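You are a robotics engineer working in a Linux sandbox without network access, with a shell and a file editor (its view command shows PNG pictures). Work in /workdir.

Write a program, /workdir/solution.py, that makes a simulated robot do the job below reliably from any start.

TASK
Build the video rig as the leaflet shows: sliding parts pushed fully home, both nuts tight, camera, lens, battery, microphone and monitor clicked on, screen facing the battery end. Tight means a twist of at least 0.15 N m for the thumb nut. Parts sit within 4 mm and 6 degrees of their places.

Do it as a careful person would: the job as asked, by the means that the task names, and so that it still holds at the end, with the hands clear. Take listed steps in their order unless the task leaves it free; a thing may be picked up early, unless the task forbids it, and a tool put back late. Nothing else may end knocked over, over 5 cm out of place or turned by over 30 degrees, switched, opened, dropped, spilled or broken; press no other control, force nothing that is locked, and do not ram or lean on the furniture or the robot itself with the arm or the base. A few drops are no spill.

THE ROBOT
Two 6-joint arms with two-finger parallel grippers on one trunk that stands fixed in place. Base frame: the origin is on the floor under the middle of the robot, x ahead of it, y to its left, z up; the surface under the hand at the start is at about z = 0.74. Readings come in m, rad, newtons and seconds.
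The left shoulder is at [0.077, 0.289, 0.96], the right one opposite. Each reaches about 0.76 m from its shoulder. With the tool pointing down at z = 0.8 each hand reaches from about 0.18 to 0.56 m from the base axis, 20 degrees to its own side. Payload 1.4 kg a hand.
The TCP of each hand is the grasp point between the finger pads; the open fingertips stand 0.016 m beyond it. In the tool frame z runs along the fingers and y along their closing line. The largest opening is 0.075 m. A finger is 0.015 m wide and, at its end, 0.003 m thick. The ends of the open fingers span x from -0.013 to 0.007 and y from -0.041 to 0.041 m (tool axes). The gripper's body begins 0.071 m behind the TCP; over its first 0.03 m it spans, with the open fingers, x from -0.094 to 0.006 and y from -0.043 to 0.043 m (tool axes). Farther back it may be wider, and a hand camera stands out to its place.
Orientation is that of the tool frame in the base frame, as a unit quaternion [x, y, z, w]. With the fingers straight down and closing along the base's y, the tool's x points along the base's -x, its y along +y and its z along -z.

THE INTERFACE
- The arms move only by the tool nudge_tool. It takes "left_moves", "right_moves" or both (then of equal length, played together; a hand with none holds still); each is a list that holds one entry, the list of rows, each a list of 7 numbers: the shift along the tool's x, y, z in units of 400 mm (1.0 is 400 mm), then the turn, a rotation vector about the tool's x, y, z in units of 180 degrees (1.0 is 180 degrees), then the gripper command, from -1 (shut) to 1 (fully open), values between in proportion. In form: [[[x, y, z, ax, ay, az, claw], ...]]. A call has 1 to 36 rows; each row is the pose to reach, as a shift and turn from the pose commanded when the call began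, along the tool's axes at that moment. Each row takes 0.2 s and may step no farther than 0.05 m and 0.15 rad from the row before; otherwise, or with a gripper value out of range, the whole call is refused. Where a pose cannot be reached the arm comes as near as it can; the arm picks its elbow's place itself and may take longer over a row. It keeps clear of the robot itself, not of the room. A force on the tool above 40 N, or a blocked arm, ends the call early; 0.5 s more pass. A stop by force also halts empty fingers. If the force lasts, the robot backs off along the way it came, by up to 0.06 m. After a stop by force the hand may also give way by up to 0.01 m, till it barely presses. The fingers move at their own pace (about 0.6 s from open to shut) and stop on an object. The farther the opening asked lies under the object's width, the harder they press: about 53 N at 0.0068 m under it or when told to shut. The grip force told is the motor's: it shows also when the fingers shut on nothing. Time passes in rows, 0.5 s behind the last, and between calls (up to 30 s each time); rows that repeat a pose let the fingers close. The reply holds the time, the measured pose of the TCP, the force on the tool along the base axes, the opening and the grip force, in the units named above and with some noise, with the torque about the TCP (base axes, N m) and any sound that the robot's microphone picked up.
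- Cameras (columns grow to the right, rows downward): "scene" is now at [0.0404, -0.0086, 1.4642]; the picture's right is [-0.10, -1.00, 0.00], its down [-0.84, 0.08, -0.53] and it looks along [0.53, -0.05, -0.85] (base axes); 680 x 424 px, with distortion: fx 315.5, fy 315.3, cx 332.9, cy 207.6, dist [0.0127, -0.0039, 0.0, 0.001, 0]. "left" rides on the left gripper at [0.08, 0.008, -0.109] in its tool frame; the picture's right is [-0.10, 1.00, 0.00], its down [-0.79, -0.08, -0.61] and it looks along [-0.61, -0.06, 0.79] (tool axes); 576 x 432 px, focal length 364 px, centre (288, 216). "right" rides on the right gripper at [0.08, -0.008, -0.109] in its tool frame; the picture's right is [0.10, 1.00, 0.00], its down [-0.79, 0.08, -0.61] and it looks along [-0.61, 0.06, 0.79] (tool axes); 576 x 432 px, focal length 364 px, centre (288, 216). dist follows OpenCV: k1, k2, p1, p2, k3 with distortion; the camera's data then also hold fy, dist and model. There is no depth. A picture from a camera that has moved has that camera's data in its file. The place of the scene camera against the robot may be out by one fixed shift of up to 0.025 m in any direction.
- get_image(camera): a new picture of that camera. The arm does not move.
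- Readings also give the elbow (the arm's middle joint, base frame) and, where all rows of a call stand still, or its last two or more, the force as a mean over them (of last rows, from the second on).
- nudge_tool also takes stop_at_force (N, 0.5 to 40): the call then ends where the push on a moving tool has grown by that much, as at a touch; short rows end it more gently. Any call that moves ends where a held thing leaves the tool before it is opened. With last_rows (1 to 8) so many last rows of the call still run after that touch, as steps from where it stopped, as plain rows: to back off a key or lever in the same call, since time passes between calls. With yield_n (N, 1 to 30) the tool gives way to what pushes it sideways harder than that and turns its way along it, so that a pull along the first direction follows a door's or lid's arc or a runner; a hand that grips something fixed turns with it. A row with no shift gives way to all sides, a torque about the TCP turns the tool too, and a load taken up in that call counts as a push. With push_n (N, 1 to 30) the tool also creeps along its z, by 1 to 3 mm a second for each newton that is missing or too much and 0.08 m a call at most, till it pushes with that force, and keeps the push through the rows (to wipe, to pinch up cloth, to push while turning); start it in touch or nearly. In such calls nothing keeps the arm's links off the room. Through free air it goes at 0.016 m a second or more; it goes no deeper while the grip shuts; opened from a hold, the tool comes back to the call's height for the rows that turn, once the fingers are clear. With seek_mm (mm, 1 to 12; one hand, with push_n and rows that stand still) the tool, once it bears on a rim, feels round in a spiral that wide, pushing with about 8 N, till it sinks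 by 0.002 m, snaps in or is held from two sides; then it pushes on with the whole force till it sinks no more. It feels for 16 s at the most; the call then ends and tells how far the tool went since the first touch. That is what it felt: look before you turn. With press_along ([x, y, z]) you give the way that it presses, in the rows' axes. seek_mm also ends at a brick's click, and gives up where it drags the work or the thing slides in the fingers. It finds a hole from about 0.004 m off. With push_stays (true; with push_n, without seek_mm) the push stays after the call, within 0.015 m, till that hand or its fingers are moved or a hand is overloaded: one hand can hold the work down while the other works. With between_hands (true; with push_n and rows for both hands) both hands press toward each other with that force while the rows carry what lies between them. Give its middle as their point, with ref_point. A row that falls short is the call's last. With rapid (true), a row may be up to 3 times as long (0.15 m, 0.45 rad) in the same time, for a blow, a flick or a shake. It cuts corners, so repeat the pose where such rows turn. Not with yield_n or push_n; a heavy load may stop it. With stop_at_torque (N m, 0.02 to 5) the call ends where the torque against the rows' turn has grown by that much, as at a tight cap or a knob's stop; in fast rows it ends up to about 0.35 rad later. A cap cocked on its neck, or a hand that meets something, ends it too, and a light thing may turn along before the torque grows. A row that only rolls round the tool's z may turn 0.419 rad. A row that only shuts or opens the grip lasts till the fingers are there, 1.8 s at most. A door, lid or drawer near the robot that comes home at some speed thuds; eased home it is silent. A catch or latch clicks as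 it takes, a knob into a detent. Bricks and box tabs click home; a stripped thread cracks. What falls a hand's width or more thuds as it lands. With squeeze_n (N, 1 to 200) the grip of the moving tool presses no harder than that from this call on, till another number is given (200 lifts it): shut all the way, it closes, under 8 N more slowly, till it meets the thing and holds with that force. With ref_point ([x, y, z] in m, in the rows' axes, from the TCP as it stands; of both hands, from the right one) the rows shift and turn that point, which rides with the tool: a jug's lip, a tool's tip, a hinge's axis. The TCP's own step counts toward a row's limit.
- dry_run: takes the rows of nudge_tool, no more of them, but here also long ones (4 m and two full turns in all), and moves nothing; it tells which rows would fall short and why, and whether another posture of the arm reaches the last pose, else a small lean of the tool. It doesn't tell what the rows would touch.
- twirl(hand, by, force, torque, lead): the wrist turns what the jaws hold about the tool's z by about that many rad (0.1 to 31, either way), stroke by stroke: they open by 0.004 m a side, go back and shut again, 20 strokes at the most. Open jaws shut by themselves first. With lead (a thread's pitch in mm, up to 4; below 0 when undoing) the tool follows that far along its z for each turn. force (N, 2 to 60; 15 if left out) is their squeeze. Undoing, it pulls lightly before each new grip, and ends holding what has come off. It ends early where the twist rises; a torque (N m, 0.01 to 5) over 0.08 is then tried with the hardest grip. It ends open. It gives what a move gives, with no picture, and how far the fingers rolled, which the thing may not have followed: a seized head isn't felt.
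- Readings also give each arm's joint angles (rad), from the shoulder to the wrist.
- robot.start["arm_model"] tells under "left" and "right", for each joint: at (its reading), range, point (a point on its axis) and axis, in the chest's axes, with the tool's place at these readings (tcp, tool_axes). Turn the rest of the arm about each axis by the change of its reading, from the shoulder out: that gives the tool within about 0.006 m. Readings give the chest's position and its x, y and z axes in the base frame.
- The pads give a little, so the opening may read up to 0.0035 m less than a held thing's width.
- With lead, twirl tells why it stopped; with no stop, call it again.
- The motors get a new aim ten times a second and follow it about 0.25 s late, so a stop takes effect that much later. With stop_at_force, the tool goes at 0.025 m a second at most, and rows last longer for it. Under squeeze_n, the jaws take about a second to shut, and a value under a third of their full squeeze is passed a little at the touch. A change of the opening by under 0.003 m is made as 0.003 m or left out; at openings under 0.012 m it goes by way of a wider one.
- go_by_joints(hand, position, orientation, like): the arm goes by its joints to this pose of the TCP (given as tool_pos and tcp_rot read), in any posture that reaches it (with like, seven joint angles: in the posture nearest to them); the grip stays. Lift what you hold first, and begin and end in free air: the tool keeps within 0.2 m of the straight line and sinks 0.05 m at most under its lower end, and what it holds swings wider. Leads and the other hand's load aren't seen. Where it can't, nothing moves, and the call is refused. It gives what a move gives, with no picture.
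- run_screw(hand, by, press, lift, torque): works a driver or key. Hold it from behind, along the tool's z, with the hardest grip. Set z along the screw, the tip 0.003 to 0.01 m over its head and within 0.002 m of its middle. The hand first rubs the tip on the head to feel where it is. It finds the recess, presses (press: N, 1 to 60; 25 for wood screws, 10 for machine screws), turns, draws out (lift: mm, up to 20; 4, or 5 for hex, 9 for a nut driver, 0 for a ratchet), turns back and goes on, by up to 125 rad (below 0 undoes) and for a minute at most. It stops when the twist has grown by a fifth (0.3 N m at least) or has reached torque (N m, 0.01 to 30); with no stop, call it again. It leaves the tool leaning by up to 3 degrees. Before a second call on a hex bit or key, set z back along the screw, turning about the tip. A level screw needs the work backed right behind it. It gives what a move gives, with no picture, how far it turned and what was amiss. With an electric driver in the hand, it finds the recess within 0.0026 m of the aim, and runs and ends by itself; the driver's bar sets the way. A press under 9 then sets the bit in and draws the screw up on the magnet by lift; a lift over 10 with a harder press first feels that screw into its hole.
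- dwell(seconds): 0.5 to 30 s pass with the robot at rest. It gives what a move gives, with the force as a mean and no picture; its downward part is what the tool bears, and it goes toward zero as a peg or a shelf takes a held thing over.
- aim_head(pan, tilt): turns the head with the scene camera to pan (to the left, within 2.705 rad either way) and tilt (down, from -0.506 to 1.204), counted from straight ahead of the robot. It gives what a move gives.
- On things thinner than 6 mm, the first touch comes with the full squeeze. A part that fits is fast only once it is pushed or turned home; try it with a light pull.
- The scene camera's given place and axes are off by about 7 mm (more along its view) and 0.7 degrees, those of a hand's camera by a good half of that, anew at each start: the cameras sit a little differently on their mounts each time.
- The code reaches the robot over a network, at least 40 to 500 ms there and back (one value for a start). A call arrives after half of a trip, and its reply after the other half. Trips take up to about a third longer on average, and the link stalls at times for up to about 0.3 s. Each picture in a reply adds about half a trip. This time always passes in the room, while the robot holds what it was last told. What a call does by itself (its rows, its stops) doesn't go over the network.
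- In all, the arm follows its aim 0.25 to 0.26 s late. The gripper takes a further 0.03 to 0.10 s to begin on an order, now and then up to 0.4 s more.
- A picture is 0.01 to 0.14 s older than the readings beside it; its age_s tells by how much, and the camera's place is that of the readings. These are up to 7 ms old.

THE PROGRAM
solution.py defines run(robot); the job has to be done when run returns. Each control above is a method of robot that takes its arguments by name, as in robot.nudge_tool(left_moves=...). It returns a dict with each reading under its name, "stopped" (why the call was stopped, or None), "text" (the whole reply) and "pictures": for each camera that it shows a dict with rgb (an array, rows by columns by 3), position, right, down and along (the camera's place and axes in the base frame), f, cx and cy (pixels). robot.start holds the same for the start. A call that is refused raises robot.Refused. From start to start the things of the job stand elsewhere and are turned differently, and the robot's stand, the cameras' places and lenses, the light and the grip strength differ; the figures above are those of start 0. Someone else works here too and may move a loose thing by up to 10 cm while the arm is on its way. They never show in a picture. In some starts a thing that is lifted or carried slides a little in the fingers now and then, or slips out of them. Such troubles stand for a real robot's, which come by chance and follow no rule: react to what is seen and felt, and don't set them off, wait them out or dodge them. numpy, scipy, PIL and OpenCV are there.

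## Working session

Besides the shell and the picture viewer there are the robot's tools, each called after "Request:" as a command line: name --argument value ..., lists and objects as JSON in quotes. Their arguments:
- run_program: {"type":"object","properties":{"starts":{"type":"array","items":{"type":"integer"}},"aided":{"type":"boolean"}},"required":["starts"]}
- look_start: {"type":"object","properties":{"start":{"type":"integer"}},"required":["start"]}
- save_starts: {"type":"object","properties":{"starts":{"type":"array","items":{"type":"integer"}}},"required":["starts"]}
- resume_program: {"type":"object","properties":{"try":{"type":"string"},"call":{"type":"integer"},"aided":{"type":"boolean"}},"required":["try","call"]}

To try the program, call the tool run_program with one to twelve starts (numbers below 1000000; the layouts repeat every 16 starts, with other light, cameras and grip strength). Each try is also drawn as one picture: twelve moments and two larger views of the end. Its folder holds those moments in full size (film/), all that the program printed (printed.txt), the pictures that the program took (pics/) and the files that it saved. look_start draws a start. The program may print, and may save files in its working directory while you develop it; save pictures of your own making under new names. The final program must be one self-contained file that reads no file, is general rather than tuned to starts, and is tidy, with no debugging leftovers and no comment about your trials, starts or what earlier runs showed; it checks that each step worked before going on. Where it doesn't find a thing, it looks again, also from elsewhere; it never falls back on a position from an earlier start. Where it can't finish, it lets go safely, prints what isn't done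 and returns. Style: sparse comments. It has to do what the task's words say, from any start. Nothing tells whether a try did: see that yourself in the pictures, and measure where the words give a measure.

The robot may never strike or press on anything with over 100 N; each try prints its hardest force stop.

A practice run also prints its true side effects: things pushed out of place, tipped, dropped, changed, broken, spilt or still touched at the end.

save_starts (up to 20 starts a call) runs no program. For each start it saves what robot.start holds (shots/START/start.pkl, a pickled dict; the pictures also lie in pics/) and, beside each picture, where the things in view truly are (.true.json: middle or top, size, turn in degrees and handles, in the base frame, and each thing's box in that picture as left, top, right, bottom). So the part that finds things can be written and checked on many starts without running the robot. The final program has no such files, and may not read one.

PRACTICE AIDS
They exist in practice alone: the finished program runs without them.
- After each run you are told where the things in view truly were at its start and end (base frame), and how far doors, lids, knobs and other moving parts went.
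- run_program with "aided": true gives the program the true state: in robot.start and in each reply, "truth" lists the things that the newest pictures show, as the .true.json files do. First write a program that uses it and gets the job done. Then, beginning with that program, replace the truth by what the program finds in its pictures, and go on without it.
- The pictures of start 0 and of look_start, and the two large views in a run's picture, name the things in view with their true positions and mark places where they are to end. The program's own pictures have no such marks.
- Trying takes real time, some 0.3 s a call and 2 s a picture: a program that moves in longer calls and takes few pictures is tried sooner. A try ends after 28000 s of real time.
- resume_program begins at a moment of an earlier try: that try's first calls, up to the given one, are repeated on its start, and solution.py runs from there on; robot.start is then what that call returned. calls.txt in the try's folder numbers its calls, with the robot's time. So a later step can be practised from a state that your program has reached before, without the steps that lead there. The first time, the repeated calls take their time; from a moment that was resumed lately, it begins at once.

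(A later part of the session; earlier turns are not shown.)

```bash
cd /workdir/dev; cat skills.py ground.py motion.py
```

```text
from plan import *

WEIGHT = dict(rod=1.7, focus=1.7, camera=5.7, lens=2.3, matte=2.2, battery=2.0, filter=0.7, plate=2.5, nut=0.3, mic=1.6,
              monitor=2.0)


def spiral(width):
    r = width * np.sqrt(np.linspace(0, 1, int(width / 0.0003)))
    return np.column_stack([r * np.cos(2400 * r), r * np.sin(2400 * r), 0 * r])


class Handler(Planner):
    """Picks things up and puts them down."""

    def away(self, arm, T, way, load=None):
        """A tool pose moved along the way until the hand and its load are clear of everything."""
        bodies, best = self.bodies(arm.held), shift(*0.03 * way) @ T
        for distance in (0.035, 0.045, 0.06, 0.075, 0.09, 0.11):
            q, room = arm.solve(shift(*distance * way) @ T)
            if room < 0:
                break
            best = shift(*distance * way) @ T
            if min(self.clearance(arm, q, bodies, opening, load) for opening in (None, 0.004)) > 0.011:
                break
        return best

    def inspect(self, arm, thing):
        """Where a lying thing is as this hand sees it."""
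        match = self.match(arm.view(), thing, 0.005, 0.08)
        if match.quality < 0.45:
            match = max(match, self.match(match.view, thing, 0.012, 0.2), key=lambda m: m.quality)
        dbg('  see', thing.name, f'{match.quality:.2f} {match.shown:.2f}', twist_between(thing.M, match.place) * 1000, [round(float(preference(match.view, thing.model, match.M, turned(thing.model, match.M, R), self.bodies(thing, view=match.view))), 3) for R in TWINS.get(thing.name, [])]); match.quality < 0.5 and shot(match.view, [(thing.model, match.M)] + self.bodies(thing, view=match.view))
        if match.quality < 0.3 or match.shown < 0.2:
            raise Missing(thing)
        R = self.best_twin(thing, [match], 0.033 if thing.name == 'battery' else 0.02)
        if R is not None:
            self.lay(thing, turned(thing.model, match.place, R))
            raise Trouble(f'the {thing.name} lies the other way round')
        if gap(match.place, thing.M)[0] > 0.008:
            self.lay(thing, match.place)
        thing.carrier.add(match)
        adjust(self.arms, self.spots)
        for other in self.things:
            if other.loose and other is not thing and not other.elusive and self.gone(other, [match.view]):
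                raise Missing(other)
        return match.place

    def check_hold(self, arm, view):
        """Measures how the held thing sits in the fingers. Only a clearly different and better fit counts as a slip."""
        thing, A, others = arm.held, adjoint(inv(arm.seat)), self.bodies(arm.held, view=view)
        tight, *loose = (Match(view, thing.model, inv(arm.mount) @ arm.seat,
                               A @ np.diag(np.array([slide, 0.6, slide, 8, turn, 8]) / 1000) ** 2 @ A.T, others)
                         for slide, turn in ((1, 12), (3, 70), (7, 250)))
        best = max(loose, key=lambda m: m.score * m.colours)
        dbg('  hold', thing.name, *(f'{m.score:.2f}/{m.colours:.2f}' for m in (tight, *loose)), tight.n, twist_between(inv(arm.seat), inv(arm.mount @ tight.M)) * 1000); tight.score < 0.5 and shot(view, [(thing.model, tight.M)])
        thing.offset = arm.mount @ tight.M
        if best.score * best.colours > tight.score * tight.colours + 0.05:
            if np.percentile(np.abs(best.edges.offsets(tight.M)[0] - best.edges.offsets(best.M)[0]), 95) > 2.5:
                dbg('  SLIP', twist_between(inv(arm.seat), inv(arm.mount @ best.M)) * 1000); shot(view, [(thing.model, best.M)])
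                thing.offset = arm.seat = arm.mount @ best.M

    def take_hold(self, arm, thing, grasp):
        """Shuts the fingers on a thing that lies, and returns its pose as this hand saw it."""
        arm.opening, arm.grasp, arm.in_step, T = grasp.opening, grasp, False, thing.M @ grasp.entry
        back = inv(T) @ self.away(arm, T, -T[:3, 2])
        self.travel(arm, T @ back, True)
        for _ in range(3):
            T = self.inspect(arm, thing) @ grasp.entry
            distance, angle = gap(arm.tool, T @ back)
            arm.slide(T @ back, shake=distance > 0.006 or angle > 0.06)
            if distance < 0.006 and angle < 0.06:
                break
        arm.settle(T)
        if gap(arm.tool, T)[0] > 0.008:
            raise Trouble(f'the hand does not get to the {thing.name}')
        off = (inv(T) @ arm.tool)[:3, 3]
        arm.grip(0)
        dbg('  grip', thing.name, round(arm.width * 1000, 1), grasp.width * 1000, off * 1000)
        if not -0.005 < arm.width - grasp.width < 0.003:
            arm.grip(grasp.opening)
            arm.slide(T @ back)
            raise Trouble(f'the grip on the {thing.name} failed')
        arm.seat = inv(grasp.G @ shift(off[0], 0, off[2]))
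        return T @ inv(grasp.entry)

    def pick(self, arm, thing, grasp):
        T = self.take_hold(arm, thing, grasp) @ grasp.entry
        arm.held, arm.origin = thing, thing.M
        thing.ride(arm, arm.seat)
        arm.load = WEIGHT[thing.name], apply(thing.offset, thing.model.centre)
        up = self.away(arm, T, Z, skin_balls(thing.model, thing.offset))
        arm.slide(up, 0.01, True)
        J = jacobian(arm.side, arm.q, thing.centre)[2]; dbg('  weight', round(WEIGHT[thing.name] + J[1:3] @ (STIFFNESS * (arm.solve(up)[0] - arm.q))[1:3] / (J[1:3] @ J[1:3]), 1))
        arm.glance = arm.view()
        self.check_hold(arm, arm.glance)

    def let_go(self, arm, opening):
        arm.held = arm.load = None
        with contextlib.suppress(Trouble):
            arm.lean(arm.tool, 0 * Z, 0 * Z, 3)
        arm.grip(opening, squeeze_n=200)

    def put_down(self, arm, M):
        thing = arm.held
        self.travel(arm, self.away(arm, M @ inv(thing.offset), Z, skin_balls(thing.model, thing.offset)), True)
        self.check_hold(arm, arm.view())
        T = M @ inv(thing.offset)
        arm.slide(shift(z=(arm.goal - T)[2, 3]) @ T)
        arm.slide(shift(z=0.003) @ T, 0.01, True)
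        centre = apply(thing.offset, thing.model.centre)
        arm.lean(T, -(3 + WEIGHT[thing.name]) * Z, centre, 4, 0.5)
        if (thing.M - M)[2, 3] > 0.012 and thing.name == 'filter':
            arm.lean(arm.tool, -3 * Z, centre, 3, 0.5, [shift(*p) @ arm.tool for p in spiral(0.008)])
            arm.lean(T, -4 * Z, centre, 8, 0.5)
        dbg('  down', twist_between(M, thing.M) * 1000)
        if (thing.M - M)[2, 3] > 0.012:
            arm.origin = None
            raise Trouble(f'the {thing.name} does not get down')
        self.lay(thing, thing.M)
        self.let_go(arm, arm.grasp.opening)
        arm.slide(self.away(arm, arm.tool, -T[:3, 2]), 0.01)
        self.inspect(arm, thing)

    def tow(self, arm, thing, grasp, M):
        way = (M - thing.M)[:3, 3]
        self.take_hold(arm, thing, grasp)
        try:
            arm.slide(shift(*way) @ arm.goal, 0.005, True)
        finally:
            self.lay(thing, arm.tool @ arm.seat)
            self.let_go(arm, grasp.opening)
        arm.slide(self.away(arm, arm.tool, -arm.tool[:3, 2]), 0.01)
        self.inspect(arm, thing)

    def carry_out(self, leg, finish=None):
        """Picks the leg's thing up, and puts it down or hands it to finish."""
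        dbg(leg.thing.name, leg.arm.side, round(leg.cost, 1), leg.place is not None and leg.place[:3, 3] * 1000, round(np.degrees(np.arccos(-(leg.thing.M @ leg.grasp.G)[2, 2].round(6)))))
        leg.thing.failed.append((leg.arm.side, leg.grasp.G.tobytes()))
        if leg.grasp.tows:
            self.tow(leg.arm, leg.thing, leg.grasp, leg.place)
        else:
            self.pick(leg.arm, leg.thing, leg.grasp)
            finish(leg.arm) if leg.place is None else self.put_down(leg.arm, leg.place)
        leg.thing.failed.pop()

    def set_free(self, arm):
        """After a trouble: gets the hand into free air, and puts down what it still holds."""
        thing = arm.held
        if thing:
            with contextlib.suppress(Trouble):
                arm.send([arm.aim] * 3)
            if arm.width < max(arm.grasp.width - 0.008, 0.003):
                dbg('  LOST', thing.name, thing.centre * 1000, arm.width)
                self.lay(thing, thing.M)
                arm.held, arm.load, thing.astray = None, None, True
        load = skin_balls(thing.model, thing.offset) if arm.held else None
        arm.goal = arm.tool
        with contextlib.suppress(Trouble):
            arm.slide(self.away(arm, arm.tool, Z if arm.held else unit(Z - arm.tool[:3, 2]), load), 0.01)
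        if arm.held:
            self.check_hold(arm, arm.view())
            places = [(arm.origin, 0)] * (arm.origin is not None) + self.placements(thing, outline(lanes(self.site)))
            T = np.array([M for M, _ in places]) @ inv(thing.offset)
            hand = hand_shape(arm.side, round(1000 * arm.grasp.opening))
            costs = strain(arm, T) + [cost + 300 * max(-table_distance(placed(P, hand)), 0) for P, (_, cost) in zip(T, places)]
            for k in np.argsort(costs + 0.3 * RNG.random(len(costs)))[:np.isfinite(costs).sum()]:
                if self.in_the_way(arm, thing, T[k], arm.grasp.opening) == []:
                    return self.put_down(arm, places[k][0])
            raise Trouble(f'there is no place for the {thing.name}')
from skills import *

SITES = np.array([on_table(x, y, yaw) for x in np.arange(0.24, 0.53, 0.02) for y in np.arange(-0.24, 0.25, 0.02)
                  for yaw in np.arange(36) * PI / 18])
LANE, FOOT = (cKDTree(outline(bodies)[:-1]) for bodies in (lanes(np.eye(4)), built(np.eye(4), [])))


def strokes(A, B):
    turn = np.arccos(np.clip(np.sum(A[..., :2, 0] * B[..., :2, 0], -1), -1, 1))
    return np.hypot(np.linalg.norm((A - B)[..., :2, 3], axis=-1) / 0.055, turn / 0.55)


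def nearness(shape, sites, thing):
    """How near a thing comes to a shape of the rig at each of these sites, as seen from above."""
    points = thin(outline([(thing.model, thing.M)])[:-1], 70)
    return shape.query((points - sites[:, None, :2, 3]) @ sites[:, :2, :2], distance_upper_bound=0.1)[0].min(1)


class Preparer(Handler):
    """Gets the base to where the arms can build on it, with room around it."""

    def reach_cost(self, sites):
        """What the arms' reach makes the steps cost at each of these sites."""
        total = np.zeros(len(sites))
        for step in STEPS:
            i, costs = np.flatnonzero(np.isfinite(total)), []
            grasps = list({(g.turn @ g.G).round(4).__add__(0).tobytes(): g for g in GRASPS[step.name]
                           if g.turn is not None}.values())
            for arm in self.arms:
                above = [pose(R @ DOWN, t.centre + 0.02 * Z) for R in TWELVE for t in self.all(step.name)]
                handover = 0 if not above or np.isfinite(strain(arm, above)).any() else 8 if step.name in ('rod', 'filter') else 1.5
                cost = handover + (fitting_cost(arm, sites[i], step, grasps) + [g.cost for g in grasps]).min(1)
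                if step.name == 'lens':
                    cost += strain(self.other(arm), sites[i, None] @ np.array([g.G for g in BRACES[:24]])).min(1)
                    outward = sites[i, :2, 3] - 0.12 * sites[i, :2, 0] - (0.06, 0.3 * SIDE[arm.side])
                    cost += np.where(np.sum(outward * sites[i, :2, 0], 1) < -0.08, np.inf, 0)
                costs.append(cost)
            total[i] += np.min(costs, 0)
            if step.name == 'nut':
                poses = sites[i, None] @ np.array([step.at(-0.01) @ g.turn @ g.G for g in grasps])
                rolls = np.max([np.sum(arm.solve(poses)[1] > 0.14, 1) for arm in self.arms], 0)
                total[i] += np.where(rolls > 2, 0.4 * np.maximum(6 - rolls, 0), np.inf)
        points = thin(LANE.data, 150) @ sites[:, :2, :2].transpose(0, 2, 1) + sites[:, None, :2, 3]
        foot = thin(FOOT.data, 60) @ sites[:, :2, :2].transpose(0, 2, 1) + sites[:, None, :2, 3]
        room = np.minimum(self.margin(foot).min(1), self.margin(points, False).min(1))
        room = np.minimum(room, points[..., 0].min(1) - 0.15)
        return total + np.where(room > 0.02, 30 * np.maximum(0.07 - room, 0), np.inf)

    def choose_site(self):
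        """The best site, the base's way there, and the things that are in the way."""
        here, things = self.base.M, [t for t in self.things if t.loose]
        sites, costs = np.vstack([[here], self.sites]), np.r_[self.reach_cost(here[None]), self.site_costs]
        costs[1:] += 0.8 + 0.7 * strokes(here, self.sites)
        spare, blocks = np.r_[0, np.full(len(self.sites), 0.01)], {}
        for thing in things:
            room = nearness(LANE, sites, thing) - spare - 0.045 * (thing.centre[2] > TABLE + 0.04 and not thing.portable)
            blocks[thing] = (room < 0.02) & thing.portable
            if thing.portable:
                costs += 1.2 * blocks[thing]
            elif thing.name == 'lens rest':
                costs += 1.5 * (room < 0.005) + 20 * (nearness(FOOT, sites, thing) < spare)
            else:
                costs += 20 * (room < 0.008) + 40 * np.maximum(0.03 - room, 0)
        best = np.inf, None
        for k in np.argsort(costs):
            if costs[k] >= best[0]:
                break
            way = np.array(line(here, sites[k], 0.015, 0.12))
            met = [t for t in things if k and nearness(FOOT, way, t).min() < (0.016 if t.portable else 0.007)]
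            cost = costs[k] + sum(1.2 if t.portable else 20 for t in met if not blocks[t][k])
            if cost < best[0]:
                best = cost, sites[k], way[:len(way) * bool(k)], [t for t in things if t.portable and (blocks[t][k] or t in met)]
        if best[1] is None:
            raise Trouble('there is no place to build the rig')
        dbg('site', round(best[0], 1), round(costs[0], 1), *(np.r_[M[:2, 3] * 1000, np.degrees(yaw_of(M))].round() for M in (here, best[1])), [t.name for t in best[3]])
        return best[1:]

    def drag(self, goal):
        """Grips the base by its tongue, takes some of its weight and draws it to the goal."""
        base = self.base

        def cost(arm, g):
            poses = np.array([shift(z=LIFT) @ base.M, base.M, goal, shift(z=LIFT) @ goal]) @ g.G
            blocked = any(self.in_the_way(arm, base, T, g.opening) != [] for T in poses[1:3])
            return g.cost + 2 * strain(arm, poses).max() + 9 * blocked + base.failed.count((arm, g))

        arm, grasp = min(itertools.product(self.arms, TONGUE), key=lambda option: cost(*option))
        base.failed.append((arm, grasp))
        B, tips = self.take_hold(arm, base, grasp), 0.01 * Z
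        motion = unit(np.r_[(goal - B)[:2, 3], 0, 0, 0, 0.1 * yaw_of(goal @ inv(B))])
        wrench, limits = motion * [11, 11, 0, 0, 0, 0.8] + [0, 0, 15, 0, 0, 0], np.array([24, 24, 15, 0, 0, 1.4])
        try:
            arm.lean(B @ inv(arm.seat), 15 * Z, tips)
            for M in line(B, goal, 0.007, 0.08) + [goal] * 8:
                T = M @ inv(arm.seat)
                arm.lean(T, wrench, tips)
                lag = np.r_[apply(T, tips) - apply(arm.tool, tips), rlog(T[:3, :3] @ arm.tool[:3, :3].T)]
                lag[:2] += FLEX * wrench[:2]
                dbg('  drag', wrench[[0, 1, 5]], lag * 1000, round(arm.width * 1000, 1))
                wrench = np.clip(wrench + lag * [150, 150, 0, 0, 0, 3], -limits, limits)
                there = M is goal and np.hypot(*lag[:2]) < 0.004 and abs(lag[5]) < 0.03
                if there or lag[2] < -0.009 or abs(arm.width - grasp.width) > 0.004:
                    break
        finally:
            self.let_go(arm, grasp.opening)
            self.lay(base, arm.tool @ arm.seat)
        arm.slide(self.away(arm, arm.tool, Z), 0.01)
        base.failed.pop()
        self.inspect(arm, base)

    def make_room(self):
        """Does what comes next, and tells whether the building can begin."""
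        self.site, way, things = self.choose_site()
        keep_out = outline(lanes(self.site) + [(self.base.model, M) for M in way])
        keep_out = np.vstack([keep_out + 0.015 * R[0, :2] for R in TWELVE[::2]])
        legs = [self.put_aside(thing, keep_out, [self.base]) for thing in things or self.cut_off()]
        if any(leg.arm for leg in legs):
            self.carry_out(min(legs, key=lambda leg: leg.cost))
        elif things:
            for thing in things:
                thing.stuck = True
        elif len(way):
            self.drag(between(self.base.M, self.site, 1 / (int(strokes(self.base.M, self.site)) + 1)))
        else:
            return True

    def cut_off(self):
        """The far parts that the hands could not fetch once the rig stands before them."""
        keep_out = outline(lanes(self.site))
        return [t for t in self.things if t.portable and t.centre[0] > self.site[0, 3]
                and not self.plan(t, self.step_for(t), keep_out).arm]

    def rate_sites(self):
        costs = self.reach_cost(SITES)
        self.site, self.step = self.base.M, None
        self.sites, self.site_costs = SITES[np.isfinite(costs)], costs[np.isfinite(costs)]
import itertools
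from world import *

SURVEY = np.array([(0.35, -0.14, 2.03, 1.3, 1.21, 0.48), (0.72, 0.67, 0.83, 1.43, 1.98, -1.57),
                   (0.12, -0.06, 1.78, 1.27, 2.0, -1.41), (0.1, 0.58, 0.89, 1.38, 1.6, -1.7),
                   (-0.64, 0.37, 1.39, 1.28, 1.58, -1.69), (-0.89, 0.37, 1.39, 1.28, 1.58, -1.69),
                   (-0.35, 0.58, 0.89, 1.38, 1.54, 1.7), (-0.11, 0.37, 1.39, 1.28, 1.56, 1.69)])
PARK = np.array([-0.9, -0.1, 1.7, 1.4, PI / 2, 0])
RAISE = np.array([0, -1, 0.2, 0.3, 0, 0])


def bezier(points, t):
    points = np.repeat(np.array(points)[:, None], len(t), 1)
    while len(points) > 1:
        points = points[:-1] + t[:, None] * np.diff(points, axis=0)
    return points[0]


def paced(arm, points):
    """Joint angles along a curve, a row apart, easing in and out."""
    qs = bezier(points, np.linspace(0, 1, 25))
    tips = np.array([arm.at(q)[:3, 3] for q in qs])
    rows = np.maximum(np.linalg.norm(np.diff(tips, axis=0), axis=1) / 0.03, np.abs(np.diff(qs, axis=0)).max(1) / 0.1)
    rows = np.r_[0, np.cumsum(rows + 1e-9)]
    t = np.linspace(0, 1, int(rows[-1]) + 3)[1:]
    t -= 0.6 * np.sin(2 * PI * t) / (2 * PI)
    return bezier(points, np.interp(t * rows[-1], rows, np.linspace(0, 1, 25)))


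class Mover(World):
    """Moves the arms through free air, and looks around."""

    def other(self, arm):
        return self.arms[1 - self.arms.index(arm)]

    def clearance(self, arm, q, bodies, opening=None, load=None, table=True):
        """How far the arm and its load, given as balls in the tool frame, stay from everything."""
        M, balls, other = arm.at(q), arm.balls(q, opening), self.other(arm)
        rooms = [stand_distance(placed(fk(arm.side, q - arm.error_at(q)) @ inv(M), balls))]
        if load is not None:
            balls = np.vstack([balls, placed(M, load)])
            rooms.append(stand_distance(balls) + 0.012)
        if other.busy:
            rooms.append(arm_distance(balls, other.balls(other.q)))
        return min(*rooms, table_distance(balls) if table else 1, leaflet_distance(balls, self.leaflet),
                   body_distance(balls, bodies))

    def route(self, arm, start, end):
        bodies = self.bodies(arm.held)
        load = skin_balls(arm.held.model, arm.held.offset)[::2] if arm.held else None
        ends = [(arm.at(q)[:3, 3], self.clearance(arm, q, bodies, load=load)) for q in (start, end)]
        lifts = sorted(itertools.product((0, 0.12, 0.25, 0.45, 0.7), repeat=2), key=lambda h: sum(h) + max(h))
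        best, most = None, -0.012
        for k in range(150):
            vias = np.array([start, end]) + np.outer(lifts[k % 25], RAISE)
            vias += RNG.normal(size=(2, 6)) * 0.06 * (k // 25)
            vias = np.clip(vias, Q_MIN + 0.1, np.maximum(Q_MAX - 0.1, [start, end]))
            qs, worst = paced(arm, [start, vias[0], vias[0], vias[1], vias[1], end]), 0
            for q in RNG.permutation(qs):
                tip = arm.at(q)[:3, 3]
                wanted = min(0.025, *(room - 0.003 + 0.15 * np.linalg.norm(tip - p) for p, room in ends))
                worst = min(worst, self.clearance(arm, q, bodies, load=load) - wanted)
                if worst <= most:
                    break
            if worst == 0:
                return qs
            if worst > most:
                best, most = qs, worst
        if best is None:
            raise Trouble(f'no free way for the {arm.side} arm')
        return best

    def move(self, arm, q, shake=False):
        arm.get_in_step()
        arm.bias = np.zeros(6)
        arm.play([*self.route(arm, arm.q, q), *(arm.shaken(q) if shake else [])])
        arm.goal, arm.parked = arm.at(q), False

    def park(self, arm):
        if not arm.parked and not arm.busy:
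            self.move(arm, PARK + arm.error_at(PARK))
            arm.parked = True

    def travel(self, arm, M, shake=False):
        q, room = arm.solve(M)
        if room < -0.02:
            raise Trouble(f'the {arm.side} arm cannot reach')
        self.park(self.other(arm))
        self.move(arm, q, shake)

    def sweep(self, arm, poses):
        """Pictures from high above the table, with the readings that belong to them."""
        self.park(self.other(arm))
        shots = []
        for q in poses:
            self.move(arm, q + arm.error_at(q))
            shots.append((arm.picture(), arm.read, arm.width))
            arm.opening = 0
        return shots

    def look_from(self, arm, poses):
        arm.opening = 0
        return [HandView(arm, *shot) for shot in self.sweep(arm, poses)]

    def look_everywhere(self):
        poses = SURVEY + RNG.uniform(-1, 1, SURVEY.shape) * [0.2, 0.05, 0.05, 0.1, 0.2, 0.25]
        return [view for arm in self.arms for view in self.look_from(arm, poses)]

    def look_around(self, centre, count=3):
        """Views that between them show the table around a point more than once."""
        points = np.r_[centre[:2], TABLE + 0.02] + RNG.normal(size=(150, 3)) * [0.08, 0.08, 0]
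        options, seen, chosen = [], np.zeros(len(points)), []
        for arm in self.arms:
            for q in RNG.uniform((-1, -0.3, 0.8, 1.1, 1.2, -1.8), (1.1, 0.8, 2.2, 1.43, 1.95, 1.8), (500, 6)):
                T = arm.at(q + arm.error_at(q))
                P = apply(inv(T @ arm.mount), points)
                if T[2, 3] > TABLE + 0.15 and P[:, 2].min() > 0.05:
                    uv = arm.bare.project(P)
                    shown = arm.bare.inside(uv, 25) & (arm.bare.block_depth(uv) > 1)
                    options.append((arm, q, shown / np.maximum(np.linalg.norm(P, axis=1), 0.33)))
        while options and len(chosen) < count:
            arm, q, shown = options.pop(np.argmax([o[2] @ 0.7 ** seen - 40 * sum(
                np.abs(o[1] - q).max() < 0.6 or o[0] is not arm for arm, q in chosen) for o in options]))
            if self.clearance(arm, q + arm.error_at(q), self.bodies()) > 0.028:
                chosen.append((arm, q))
                seen += shown
        return [view for arm, q in chosen for view in self.look_from(arm, [q])]

    def search(self, thing):
        """Finds a thing that has left its place, and whatever else has moved around there."""
        views, centre, old, thing.astray = [], thing.centre, thing.carrier, False
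        for attempt in range(4):
            views += self.look_everywhere() if attempt % 2 else self.look_around(centre)
            others = [(t, t.carrier) for t in self.things if t.loose and t is not thing and self.gone(t, views)]
            for lost, _ in others + [(thing, old)]:
                lost.carrier = None
            for lost, spot in others + [(thing, old)]:
                found = self.find(lost, views, True)
                lost.carrier = lost.carrier or spot
                dbg('  found' if found else '  not found', lost.name, lost.centre * 1000, 'was', apply(spot.M, lost.model.centre) * 1000, lost.M[2, :3])
            if found:
                break
        candidates.cache_clear()
        if thing.elusive and not found:
            raise Hopeless(f'the {thing.name} is nowhere to be seen')
        thing.elusive = not found

    def survey(self):
        views = []
        for arm in self.arms:
            shots = self.sweep(arm, SURVEY)
            first = [(self.robot.start['pictures'][arm.side], None, self.robot.start[arm.side + '_gripper_width'])]
            arm.mount = find_mount(arm.side, [(View(p), width) for p, _, width in first + shots[:2]], arm.mount)
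            views += [HandView(arm, *shot) for shot in shots]
            arm.bare = views[-1]
        rough = self.calibrate(views)
        self.things = [Thing(name) for name in KINDS]
        found = self.take_stock(views)
        self.spots = [spot for spot in self.spots if spot not in rough]
        adjust(self.arms, self.spots)
        for _ in range(2):
            if not found:
                views += self.look_everywhere()
                found = self.take_stock(views)
        self.map_table(views)
        candidates.cache_clear()
        if not found:
            raise Trouble('not found: ' + ', '.join(t.name for t in self.things if not t.carrier))
```

```bash
cd /workdir/dev; cat arm.py space.py models.py harness.py
```

```text
import contextlib
import re
from space import *

STIFFNESS = np.array([80., 80, 80, 12, 10, 10])
FRICTION = np.array([4, 12, 8, 8, 7, 7]) / 1000
SHAKE = np.array([12, 22, -20, 20, 18, 18]) / 1000
FULL, FLEX = 0.075, 0.0003
Q_LOW = np.maximum(Q_MIN, [-9, -9, FORE_BEND + 0.08, -9, -9, -9])
# An arm differs from its readings by six joint offsets, three shares of the droop and a shift as a whole.
USUAL_ERRORS = np.array([0, -8, 0, 0, 0, 0, 1, 0, 0, 0, 0, 0]) / 1000
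ERROR_SPREAD = np.array([6, 9, 7, 50, 35, 40, 0.6, 0.8, 1, 15, 10, 8]) / 1000


class Trouble(Exception):
    pass


class Hopeless(Trouble):
    """A trouble that another try would not mend."""


class Missing(Trouble):
    """A thing is not where it was thought to be, and has to be looked for."""

    def __init__(self, thing):
        super().__init__(f'the {thing.name} is not where it was')
        thing.astray = True


def picture_pose(picture):
    axes = np.array([picture[k] for k in ('right', 'down', 'along')]).T
    return pose(Rot.from_matrix(axes).as_matrix(), picture['position'])


def droop(q):
    """Rough gravity moments at the shoulder, elbow and wrist."""
    wrist = 1.6 * np.sin(q[..., 1] + q[..., 2] + q[..., 3])
    elbow = wrist + 4.8 * np.sin(q[..., 1] + q[..., 2] - FORE_BEND)
    return np.stack([elbow + 7.6 * np.sin(q[..., 1]), elbow, wrist], -1)


class Arm:
    """One arm. Poses and joint angles are the true ones, as far as the calibration knows them."""

    def __init__(self, robot, side):
        self.robot, self.side = robot, side
        self.errors = USUAL_ERRORS
        self.bias, self.opening, self.load, self.held, self.blocks = np.zeros(6), FULL, None, None, {}
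        self.note(robot.start)
        self.lose_step()
        self.parked = self.busy = self.clicked = False
        picture = robot.start['pictures'][side]
        self.mount = inv(self.aim) @ picture_pose(picture)
        J = self.sensitivity(self.read, self.aim[:3, 3])[:3] / [[0.002], [0.005], [0.002]]
        # Whatever the joints' errors, the fingertips read within some millimetres of their true place.
        self.tip_firmness = J.T @ J

    def note(self, reply):
        s, self.reply = self.side, reply
        q = np.delete(reply[s + '_joint angles'], 2)
        J = jacobian(s, q)[:3]
        self.read = q + J.T @ np.linalg.solve(J @ J.T + 0.02 * np.eye(3), reply[s + '_tool_pos'] - fk(s, q)[:3, 3])
        self.width, self.force = reply[s + '_gripper_width'], np.array(reply[s + '_wrist_force'])

    def error_at(self, q):
        e = np.broadcast_to(self.errors[:6], q.shape).copy()
        e[..., 1:4] += self.errors[6:9] * droop(q)
        return e

    def sensitivity(self, read, point):
        """How a point of the tool shifts and turns with the errors."""
        J = jacobian(self.side, read + self.error_at(read), point - self.errors[9:])
        return np.hstack([J, J[:, 1:4] * droop(read), np.eye(6)[:, :3]])

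    def at(self, q):
        return shift(*self.errors[9:]) @ fk(self.side, q)

    @property
    def q(self):
        return self.read + self.error_at(self.read)

    @property
    def tool(self):
        return self.at(self.q)

    M = tool

    @property
    def twist(self):
        """The torque about the tool's z, by how far the last joint lags."""
        return -SIDE[self.side] * STIFFNESS[5] * (ik_all(self.side, self.aim) - self.read)[5]

    def balls(self, q, opening=None):
        opening = opening or (self.width if self.held else max(self.width, self.opening))
        return np.vstack([placed(self.at(q), hand_shape(self.side, round(1000 * opening))),
                          placed(shift(*self.errors[9:]), link_balls(self.side, q))])

    def solve(self, M):
        """True joint angles for tool poses, and how much slack they leave."""
        q = ik_all(self.side, shift(*-self.errors[9:]) @ np.asarray(M))
        return q, np.minimum(slack(q - self.error_at(q)), slack(q) + 0.05)

    def send(self, poses, **options):
        rows = []
        for M in poses:
            twist = twist_between(self.aim, M)
            rows.append([*(twist[:3] / 0.4).tolist(), *(twist[3:] / PI).tolist(), float(2 * self.opening / FULL - 1)])
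        self.note(self.robot.nudge_tool(**{self.side + '_moves': [rows]}, **options))
        start, self.aim, text = self.aim, poses[-1], self.reply['text']
        self.clicked |= 'heard' in text and 'snap' in text
        [dbg('TEXT', l.split('arm can:')[-1].replace('(1 is at the shoulder)', '')[:110], len(rows)) for l in self.reply['text'].split('\n') if l and not l.startswith(('left_', 'right_', 'chest', 'head', 'clock', 'stop')) and 'joints allow' not in l]
        if self.reply['stopped']:
            self.lose_step()
            raise Trouble(f'the {self.side} arm {self.reply["stopped"]}')
        met = re.search(r'row (\d+): the arm would meet ([^;]*); short by ([\d.]+) m', text)
        short = re.search(r'as far as the arm can:([^(]*)', text)
        if met:
            # The call has ended within that row.
            before, M = [start, *poses][int(met[1]) - 1:][:2]
            self.aim = between(M, before, min(float(met[3]) / (gap(before, M)[0] + 1e-9), 1))
            self.last = ik_all(self.side, self.aim)
            self.last, self.in_step = self.last + self.error_at(self.last) - self.bias, False
            if gap(self.aim, poses[-1])[0] > 0.015:
                raise Trouble(f'the {self.side} arm would meet {met[2]}')
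        elif short and str(len(rows)) in re.findall(r'\d+', short[1]):
            self.lose_step()
            if gap(self.aim, poses[-1])[0] > 0.015:
                raise Trouble(f'the {self.side} arm fell short')
        elif short:
            self.in_step = False

    def lose_step(self):
        self.aim, self.goal, self.last, self.in_step = fk(self.side, self.read), self.tool, self.q, False

    def get_in_step(self):
        """Makes the robot's commanded pose known again. Needs free air."""
        if not self.in_step:
            aim = self.command(self.q)
            with contextlib.suppress(self.robot.Refused):
                self.note(self.robot.go_by_joints(hand=self.side, position=aim[:3, 3].tolist(),
                                                  orientation=Rot.from_matrix(aim[:3, :3]).as_quat().tolist()))
                self.aim, self.in_step = aim, True
                if self.reply['stopped']:
                    self.lose_step()

    def yield_to(self, q, force, point):
        """Joint offsets with which the soft arm exerts this force, and maybe torque, at this point of the tool."""
        return jacobian(self.side, q, apply(fk(self.side, q), point))[:len(force)].T @ force / STIFFNESS

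    def command(self, q):
        """The pose to ask of the robot for these joint angles, with the load's weight made up for."""
        aim = q - self.error_at(q) + self.bias
        if self.load:
            weight, centre = self.load
            aim = aim + self.yield_to(q, weight * Z, centre)
        return fk(self.side, np.clip(aim, Q_LOW + 0.004, Q_MAX - 0.004))

    def play(self, qs, **options):
        """Commands these joint angles, a row each."""
        poses, self.last = [self.aim], qs[-1]
        for q in qs:
            poses += line(poses[-1], self.command(q), 0.048, 0.145)
        poses = poses[1:]
        while poses:
            n = next((i for i, M in enumerate(poses) if i == 36 or gap(self.aim, M)[1] > 2.7), len(poses))
            self.send(poses[:n], **options)
            poses = poses[n:] and line(self.aim, poses[n], 0.049, 0.148) + poses[n + 1:]

    def shaken(self, q):
        """Rows that shake the joints' friction out around q."""
        return [q + SHAKE * (-0.72) ** i for i in range(7)] + [q]

    def follow(self, poses, shake=False):
        q, room = self.solve([self.goal, *poses])
        if room[1:].min() < -0.02:
            raise Trouble(f'the {self.side} arm cannot reach')
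        q[0] = np.where(np.isnan(q[0]), q[1], q[0])
        self.goal = poses[-1]
        self.play([*(q[1:] + FRICTION * np.tanh(np.diff(q, axis=0) / 0.002)), *(self.shaken(q[-1]) if shake else [])])

    def slide(self, M, step=0.015, shake=False):
        self.follow(line(self.goal, M, step, 4 * step + 0.02), shake)

    def correct(self, within, point=np.zeros(3), tries=3):
        """Corrects the aim until the point of the tool reads within so much of its goal."""
        q = self.solve(self.goal)[0]
        for _ in range(tries):
            if np.linalg.norm(apply(self.tool, point) - apply(self.goal, point)) < within:
                break
            self.bias = np.clip(self.bias + 0.6 * (q - self.q), -0.04, 0.04)
            self.play(self.shaken(q))

    def settle(self, M, within=0.0015, point=np.zeros(3)):
        self.slide(M, shake=True)
        self.correct(within, point)

    def lean(self, M, force, point, rows=4, wiggle=0.0, stir=()):
        """Aims at M and adds a force at a point of the tool. It may shake the joints, and stir through other poses."""
        q, room = self.solve(M)
        if room < -0.05:
            raise Trouble(f'the {self.side} arm cannot reach')
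        end = q + self.yield_to(q, force, point)
        qs = [*np.linspace(self.last, end, rows + 1)[1:], *(end + np.nan_to_num(self.solve(S)[0] - q) for S in stir)]
        self.goal = M
        self.play([p + wiggle * SHAKE * (-1) ** i for i, p in enumerate(qs + [end])] + [end] if wiggle else qs)

    def grip(self, opening, **options):
        self.opening = float(np.clip(opening, 0, FULL))
        self.send([self.aim], **options)

    def picture(self):
        return self.robot.get_image(camera=self.side)['pictures'][self.side]

    def view(self):
        return HandView(self, self.picture(), self.read, self.width)


class HandView(View):
    """A view whose pose follows the arm's calibration."""

    def __init__(self, arm, picture, read, width):
        key = round(width / 0.002)
        if key not in arm.blocks:
            arm.blocks[key] = hand_depth(picture, arm.side, key * 0.002, arm.mount)
        super().__init__(picture, arm.blocks[key])
        self.arm, self.read, self.errors = arm, read, None
        self.up = self.pose[2, :3]

    @property
    def pose(self):
        if self.errors is not self.arm.errors:
            self.errors = self.arm.errors
            self.known = self.arm.at(self.read + self.arm.error_at(self.read)) @ self.arm.mount
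            self.up = self.known[2, :3]
        return self.known
import functools
from hand import *

# Sections of a finger in mm: z, back edge, front edge, thickness.
FINGER = np.array([(16, -3, 0, 3), (8, -10.5, 7.7, 3.3), (0, -18, 7.7, 4), (-15, -31, 7.7, 6.5), (-34, -50, 8, 14),
                   (-48, -94, 8, 20), (-66, -94, 8.5, 24)])
SLAB = Model([box((-50, 150), pm(440), (780, 842), 'grey')], 0.05)


@functools.cache
def hand_shape(side, opening):
    """Balls (x, y, z, radius) over the hand's surface, for an opening in mm."""
    balls = []
    for z in (16, 12, 8, 3, -3, -9, -15, -24, -34, -41, -48, -57, -66):
        back, front, thick = (np.interp(-z, -FINGER[:, 0], FINGER[:, k]) for k in (1, 2, 3))
        for x in np.linspace(back, front, int((front - back) / (5 if z > -20 else 14)) + 2):
            balls += [(x, s * (opening / 2 + t), z, 0) for s in (1, -1) for t in (0, thick)]
    balls += [(x, y, -80, 13) for x in np.linspace(-81, -5, 5) for y in np.linspace(-32, 32, 5)]
    balls += [(-44, 0, z, 33) for z in (-110, -135, -160, -185)] + [(x, 0, -122, 14) for x in (0, 20, 40, 60)]
    balls += [(x, 6 * SIDE[side] + y, z, 14) for x, z in ((78, -131), (96, -115), (92, -135), (82, -114))
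              for y in (-12, 12)]
    return np.array(balls) / 1000


def link_balls(side, q):
    p = chain(side, q)[1]
    t = np.linspace(0, 1, 7)[:, None]
    return np.column_stack([np.vstack([p[2] + t * (p[3] - p[2]), p[3] + t[3::3] * (p[4] - p[3])]), np.full(9, 0.042)])


def placed(M, balls):
    return np.column_stack([apply(M, balls[:, :3]), balls[:, 3]])


def skin_balls(model, M):
    return np.column_stack([apply(M, model.skin), np.zeros(len(model.skin))])


def stand_distance(balls):
    """To the robot's own slab, shoulders and pole, with the margin that it keeps from them."""
    x, y, z, r = balls.T
    slab = np.array([x - 0.165, np.abs(y) - 0.46, z - 0.857])
    slab = np.linalg.norm(np.maximum(slab, 0), axis=0) + np.minimum(slab.max(0), 0)
    shoulders = np.maximum(np.hypot(x - 0.06, np.abs(y) - 0.3) - np.where(z > 0.92, 0.057, 0.037), z - 1.01)
    return (np.minimum(np.minimum(slab, shoulders), np.maximum(x - 0.09, np.abs(y) - 0.08)) - r).min()


def leaflet_distance(balls, foot):
    x, y, z = ((balls[:, :3] - foot[:3, 3]) @ foot[:3, :3]).T
    return (np.maximum(np.maximum(0.4 * z - 0.92 * x, np.abs(y) - 0.23), z - 0.3) - balls[:, 3]).min()


def arm_distance(balls, others):
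    others = others[others[:, 3] > 0]
    return (np.linalg.norm(balls[:, None, :3] - others[:, :3], axis=2) - balls[:, 3:] - others[:, 3]).min() - 0.015


def table_distance(balls):
    return (balls[:, 2] - balls[:, 3]).min() - TABLE


def body_distance(balls, bodies, enough=0.03):
    for model, M in bodies:
        p = (balls[:, :3] - M[:3, 3]) @ M[:3, :3]
        near = (np.abs(p - model.centre) - model.size / 2).max(1) - balls[:, 3] < enough
        if near.any():
            enough = min(enough, (model.distance(p[near]) - balls[near, 3]).min())
    return enough
from shapes import *

SHAPES = {
    'base': [box(pm(82.5), pm(65), (0, 13.5), 'dark', 3), box((-77.5, 63.5), pm(43), (13.5, 46), 'black'),
             cyl(2, (46, 53.5), (-57.5, 0), 5.8, 'steel', 0.8), cyl(2, (46, 53.5), (-7.5, 0), 5.8, 'steel', 0.8),
             box((37.7, 48.3), pm(14.3), (46, 58), 'brass', 1.5), *rod_holes(-77.5, -1, 31.1)],
    'rod': [cyl(0, pm(100), (0, 0), 15, 'steel', 1)],
    'focus': [box(pm(12.4), pm(43), (-13, 13.4), 'red'), box(pm(12.2), (-56.4, -43.7), (-2, 42), 'red'),
              cyl(1, (-59.6, -56.4), (0, 22.2), 46, 'white'), cyl(1, (-72, -59.6), (0, 22.2), 35, 'black', 1.5),
              cyl(0, pm(4), (-37.3, 44.3), 24.5, 'black'),
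              *rod_holes(-12.4, -1, 0, 'dark red'), *rod_holes(12.4, 1, 0, 'dark red')],
    'matte': [box(pm(16), pm(43), (-13, 16.5), 'black'), box((-24, 4), pm(52), (16.5, 96), 'dark'),
              box((4, 16), pm(48), (16.5, 96), 'dark'), decal(2, 96, 1, (8.6, 0), (9, 82.5), 'hole'),
              decal(0, 16, 1, (0, 55), 38.5, 'open'), decal(0, -24, -1, (0, 56.2), (99, 75), 'black'),
              *rod_holes(-16, -1, 0), *rod_holes(16, 1, 0)],
    'filter': [box(pm(3.5), pm(40), (0, 79), 'blue'), box(pm(3.6), pm(16), (79, 101), 'blue', 1.2),
               decal(0, 3.5, 1, (0, 39.5), (64, 62), 'tint'), decal(0, -3.5, -1, (0, 39.5), (64, 62), 'tint')],
    'plate': [box((-48, 86), pm(22), (0, 8.7), 'white'), box((-86, -48), pm(22), (0, 8.7), 'yellow'),
              box((-78, -58), pm(4.1), (8.7, 17.5), 'yellow', 1), box((62, 74), pm(6), (8.7, 17.5), 'black', 1),
              decal(2, 8.7, 1, (-25, 0), 7.3, 'hole'), decal(2, 8.7, 1, (25, 0), 7.3, 'hole')],
    'camera': [box(pm(45), pm(29), (0, 9.6), 'black'), box(pm(45), pm(29), (9.6, 70), 'grey', 3),
               cyl(2, (70, 87.5), (-25, 0), 5.7, 'steel', 0.5), cyl(2, (70, 87.5), (25, 0), 5.7, 'steel', 0.5),
               decal(0, -45, -1, (0, 40), 50, 'white'), decal(0, -45.1, -1, (0, 40), 22.5, 'grey'),
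               decal(2, 0, -1, (-25, 0), 6.6, 'hole'), decal(2, 0, -1, (25, 0), 6.6, 'hole')],
    'lens': [cyl(0, (-73, -68), (0, 0), 47.5, 'black'), cyl(0, (-68, -64.5), (0, 0), 48, 'white'),
             cyl(0, (-64.5, 0), (0, 0), 48.4, 'black', 3), cyl(0, (0, 10), (0, 0), 21.5, 'steel', 1),
             decal(0, -73, -1, (0, 0), 40, 'glass')],
    'battery': [box(pm(16), pm(28), (0, 60), 'orange', 2.5), decal(1, 28, 1, (0, 41.4), (19.5, 23.3), 'black'),
                decal(1, -28, -1, (0, 41.4), (19.5, 23.3), 'black'), decal(2, 0, -1, (0, 0), (11, 29), 'dark red')],
    'nut': [cyl(2, (5, 16), (0, 0), 22, 'red'), cyl(2, (0, 5), (0, 0), 14, 'dark red'),
            decal(2, 16, 1, (0, 0), 6.1, 'hole')],
    'mic': [box(pm(15), pm(15), (0, 14), 'dark', 1.5), box(pm(8), pm(5.5), (14, 28), 'dark'),
            cyl(0, (-3.2, 42.3), (0, 36.3), 19.8, 'steel'), cyl(0, (-60.7, -3.2), (0, 36.3), 28.8, 'yellow', 3),
            decal(2, 0, -1, (0, 0), (20.7, 8.7), 'hole')],
    'monitor': [box(pm(15), pm(15), (0, 14), 'dark', 1.5), box(pm(8), pm(42), (14, 68), 'dark', 1.5),
                decal(0, 8, 1, (0, 41), (76, 46), 'screen'), decal(2, 0, -1, (0, 0), (12.6, 12.6), 'hole')],
    'rod rest': [box(pm(60), pm(45), (0, 11.6), 'wood'),
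                 *(box((x - 6, x + 6), (y - 2, y + 2), (11.6, 16.6), 'wood') for x in pm(45) for y in pm(15) + pm(35))],
    'lens rest': [box(pm(30), pm(30), (0, 4), 'wood'), box(pm(30), (17, 23), (4, 13), 'wood'),
                  box(pm(30), (-23, -17), (4, 13), 'wood')],
    'filter rest': [box(pm(25), pm(35), (0, 4.3), 'wood'), box((4.3, 14), pm(35), (4.3, 29.7), 'wood'),
                    box((-14, -4.3), pm(35), (4.3, 29.7), 'wood')],
}
# What lies on each rest to begin with, and where on it, in mm.
CRADLED = {'rod rest': [('rod', (0, 25, 19.1)), ('rod', (0, -25, 19.1))], 'lens rest': [('lens', (35.5, 0, 30))],
           'filter rest': [('filter', (0, 0, 4.4))]}
for rest, parts in CRADLED.items():
    SHAPES['full ' + rest] = sum((at(SHAPES[name], *place) for name, place in parts), SHAPES[rest])
import sys,os,pickle,time,glob,traceback; sys.path.insert(0,'/workdir/dev')
import numpy as np
np.set_printoptions(precision=1,suppress=True,linewidth=170)
T0=time.time(); CAP=7800
class Proxy:
    def __init__(s,robot,n=0): s.r,s.start,s.n,s.truth,s.log=robot,robot.start,n,[],[]
    def __getattr__(s,k):
        f=getattr(s.r,k)
        if k=='Refused': return f
        def g(**kw):
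            if time.time()-T0>CAP: raise RuntimeError('time cap')
            r=f(**kw); s.n+=1
            if r.get('truth'):
                s.truth=r['truth']
                with open('truth.pkl','ab') as f_: pickle.dump((s.n,r['truth']),f_)
            return r
        return g
def save(w,tag):
    r=w.robot; keep=[(a.robot,a.blocks,a.reply) for a in w.arms]; w.robot=None
    for a in w.arms: a.robot,a.blocks,a.reply=None,{},None
    import copyreg,vision
    names={id(m):k for k,m in vision.MODELS.items()}
    class P(pickle.Pickler):
        def persistent_id(s,o): return names.get(id(o)) if isinstance(o,vision.Model) else str(sys.modules['grasps'].STEPS.index(o)) if type(o).__name__=='Step' else None
    P(open(f'ck_{tag}.pkl','wb')).dump((w.__dict__,r.n)); sys.modules['kin'].dbg(f'[ck {tag} call {r.n}]')
    w.robot=r
    for a,k in zip(w.arms,keep): a.robot,a.blocks,a.reply=k
def load(cls,robot,path):
    import vision
    class U(pickle.Unpickler):
        def persistent_load(s,k): return sys.modules['grasps'].STEPS[int(k)] if k.isdigit() else vision.MODELS[k]
    d,n=U(open(glob.glob(path)[0],'rb')).load(); w=cls.__new__(cls); w.__dict__=d; w.robot=robot and Proxy(robot,n)
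    for a in w.arms: a.robot=w.robot; a.clicked=False
    if robot:
        import kin,cv2; cv2.setNumThreads(1); kin.LOG.append(open('log.txt','w')); overlays()
        for a in w.arms: a.note(robot.start)
    return w
def overlays():
    import kin,data,cv2
    n=[0]
    def f(view,bodies):
        bodies=[b for b in bodies if np.linalg.norm(b[1][:3,3])<0.4]
        cv2.imwrite(f'ov{n[0]:03d}.jpg',data.draw(view,bodies)[::-1,::-1]); kin.dbg(f'    [ov{n[0]}]'); n[0]+=1
    kin.SHOTS.append(f)
def picview(w,path,width=0.0):
    import json,cv2,data,explore,kin,arm as A
    side='left' if 'left' in os.path.basename(path) else 'right'
    p=json.load(open(path[:-3]+'json')); p['rgb']=cv2.imread(path)[...,::-1]
    return A.HandView(w.arms[side=='right'],p,kin.ik_all(side,data.campose(p)@kin.inv(explore.CAM[side])),width)
def begin(cls,robot):
    import kin,cv2; cv2.setNumThreads(1); kin.LOG.append(open('log.txt','w')); overlays()
    return cls(Proxy(robot)),int(os.getcwd().split('start')[-1])
def marks(cls):
    t0=time.time()
    def mark(w,tag):
        save(w,f'{len(w.done):02d}{tag}'); return f'DONE {tag} real {time.time()-t0:.0f} cpu {time.process_time():.0f} mem {__import__("resource").getrusage(0).ru_maxrss>>10} sim {max(a.reply["clock"] for a in w.arms):.0f}'
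    cls.mark=mark
def go(cls,robot,path=None):
    import job,kin
    marks(cls)
    w=load(cls,robot,path) if path else begin(cls,robot)[0]
    kin.STAMP.append(lambda: w.robot.n if w.robot else 0)
    try:
        try: w.build() if not path else w.carry_on()
        except (job.Trouble,robot.Refused) as e: kin.dbg('STOPPED',e); print('Stopped',e)
        w.withdraw()
    except Exception: kin.dbg('CRASH',traceback.format_exc()); print('CRASH'); save(w,'crash')
```

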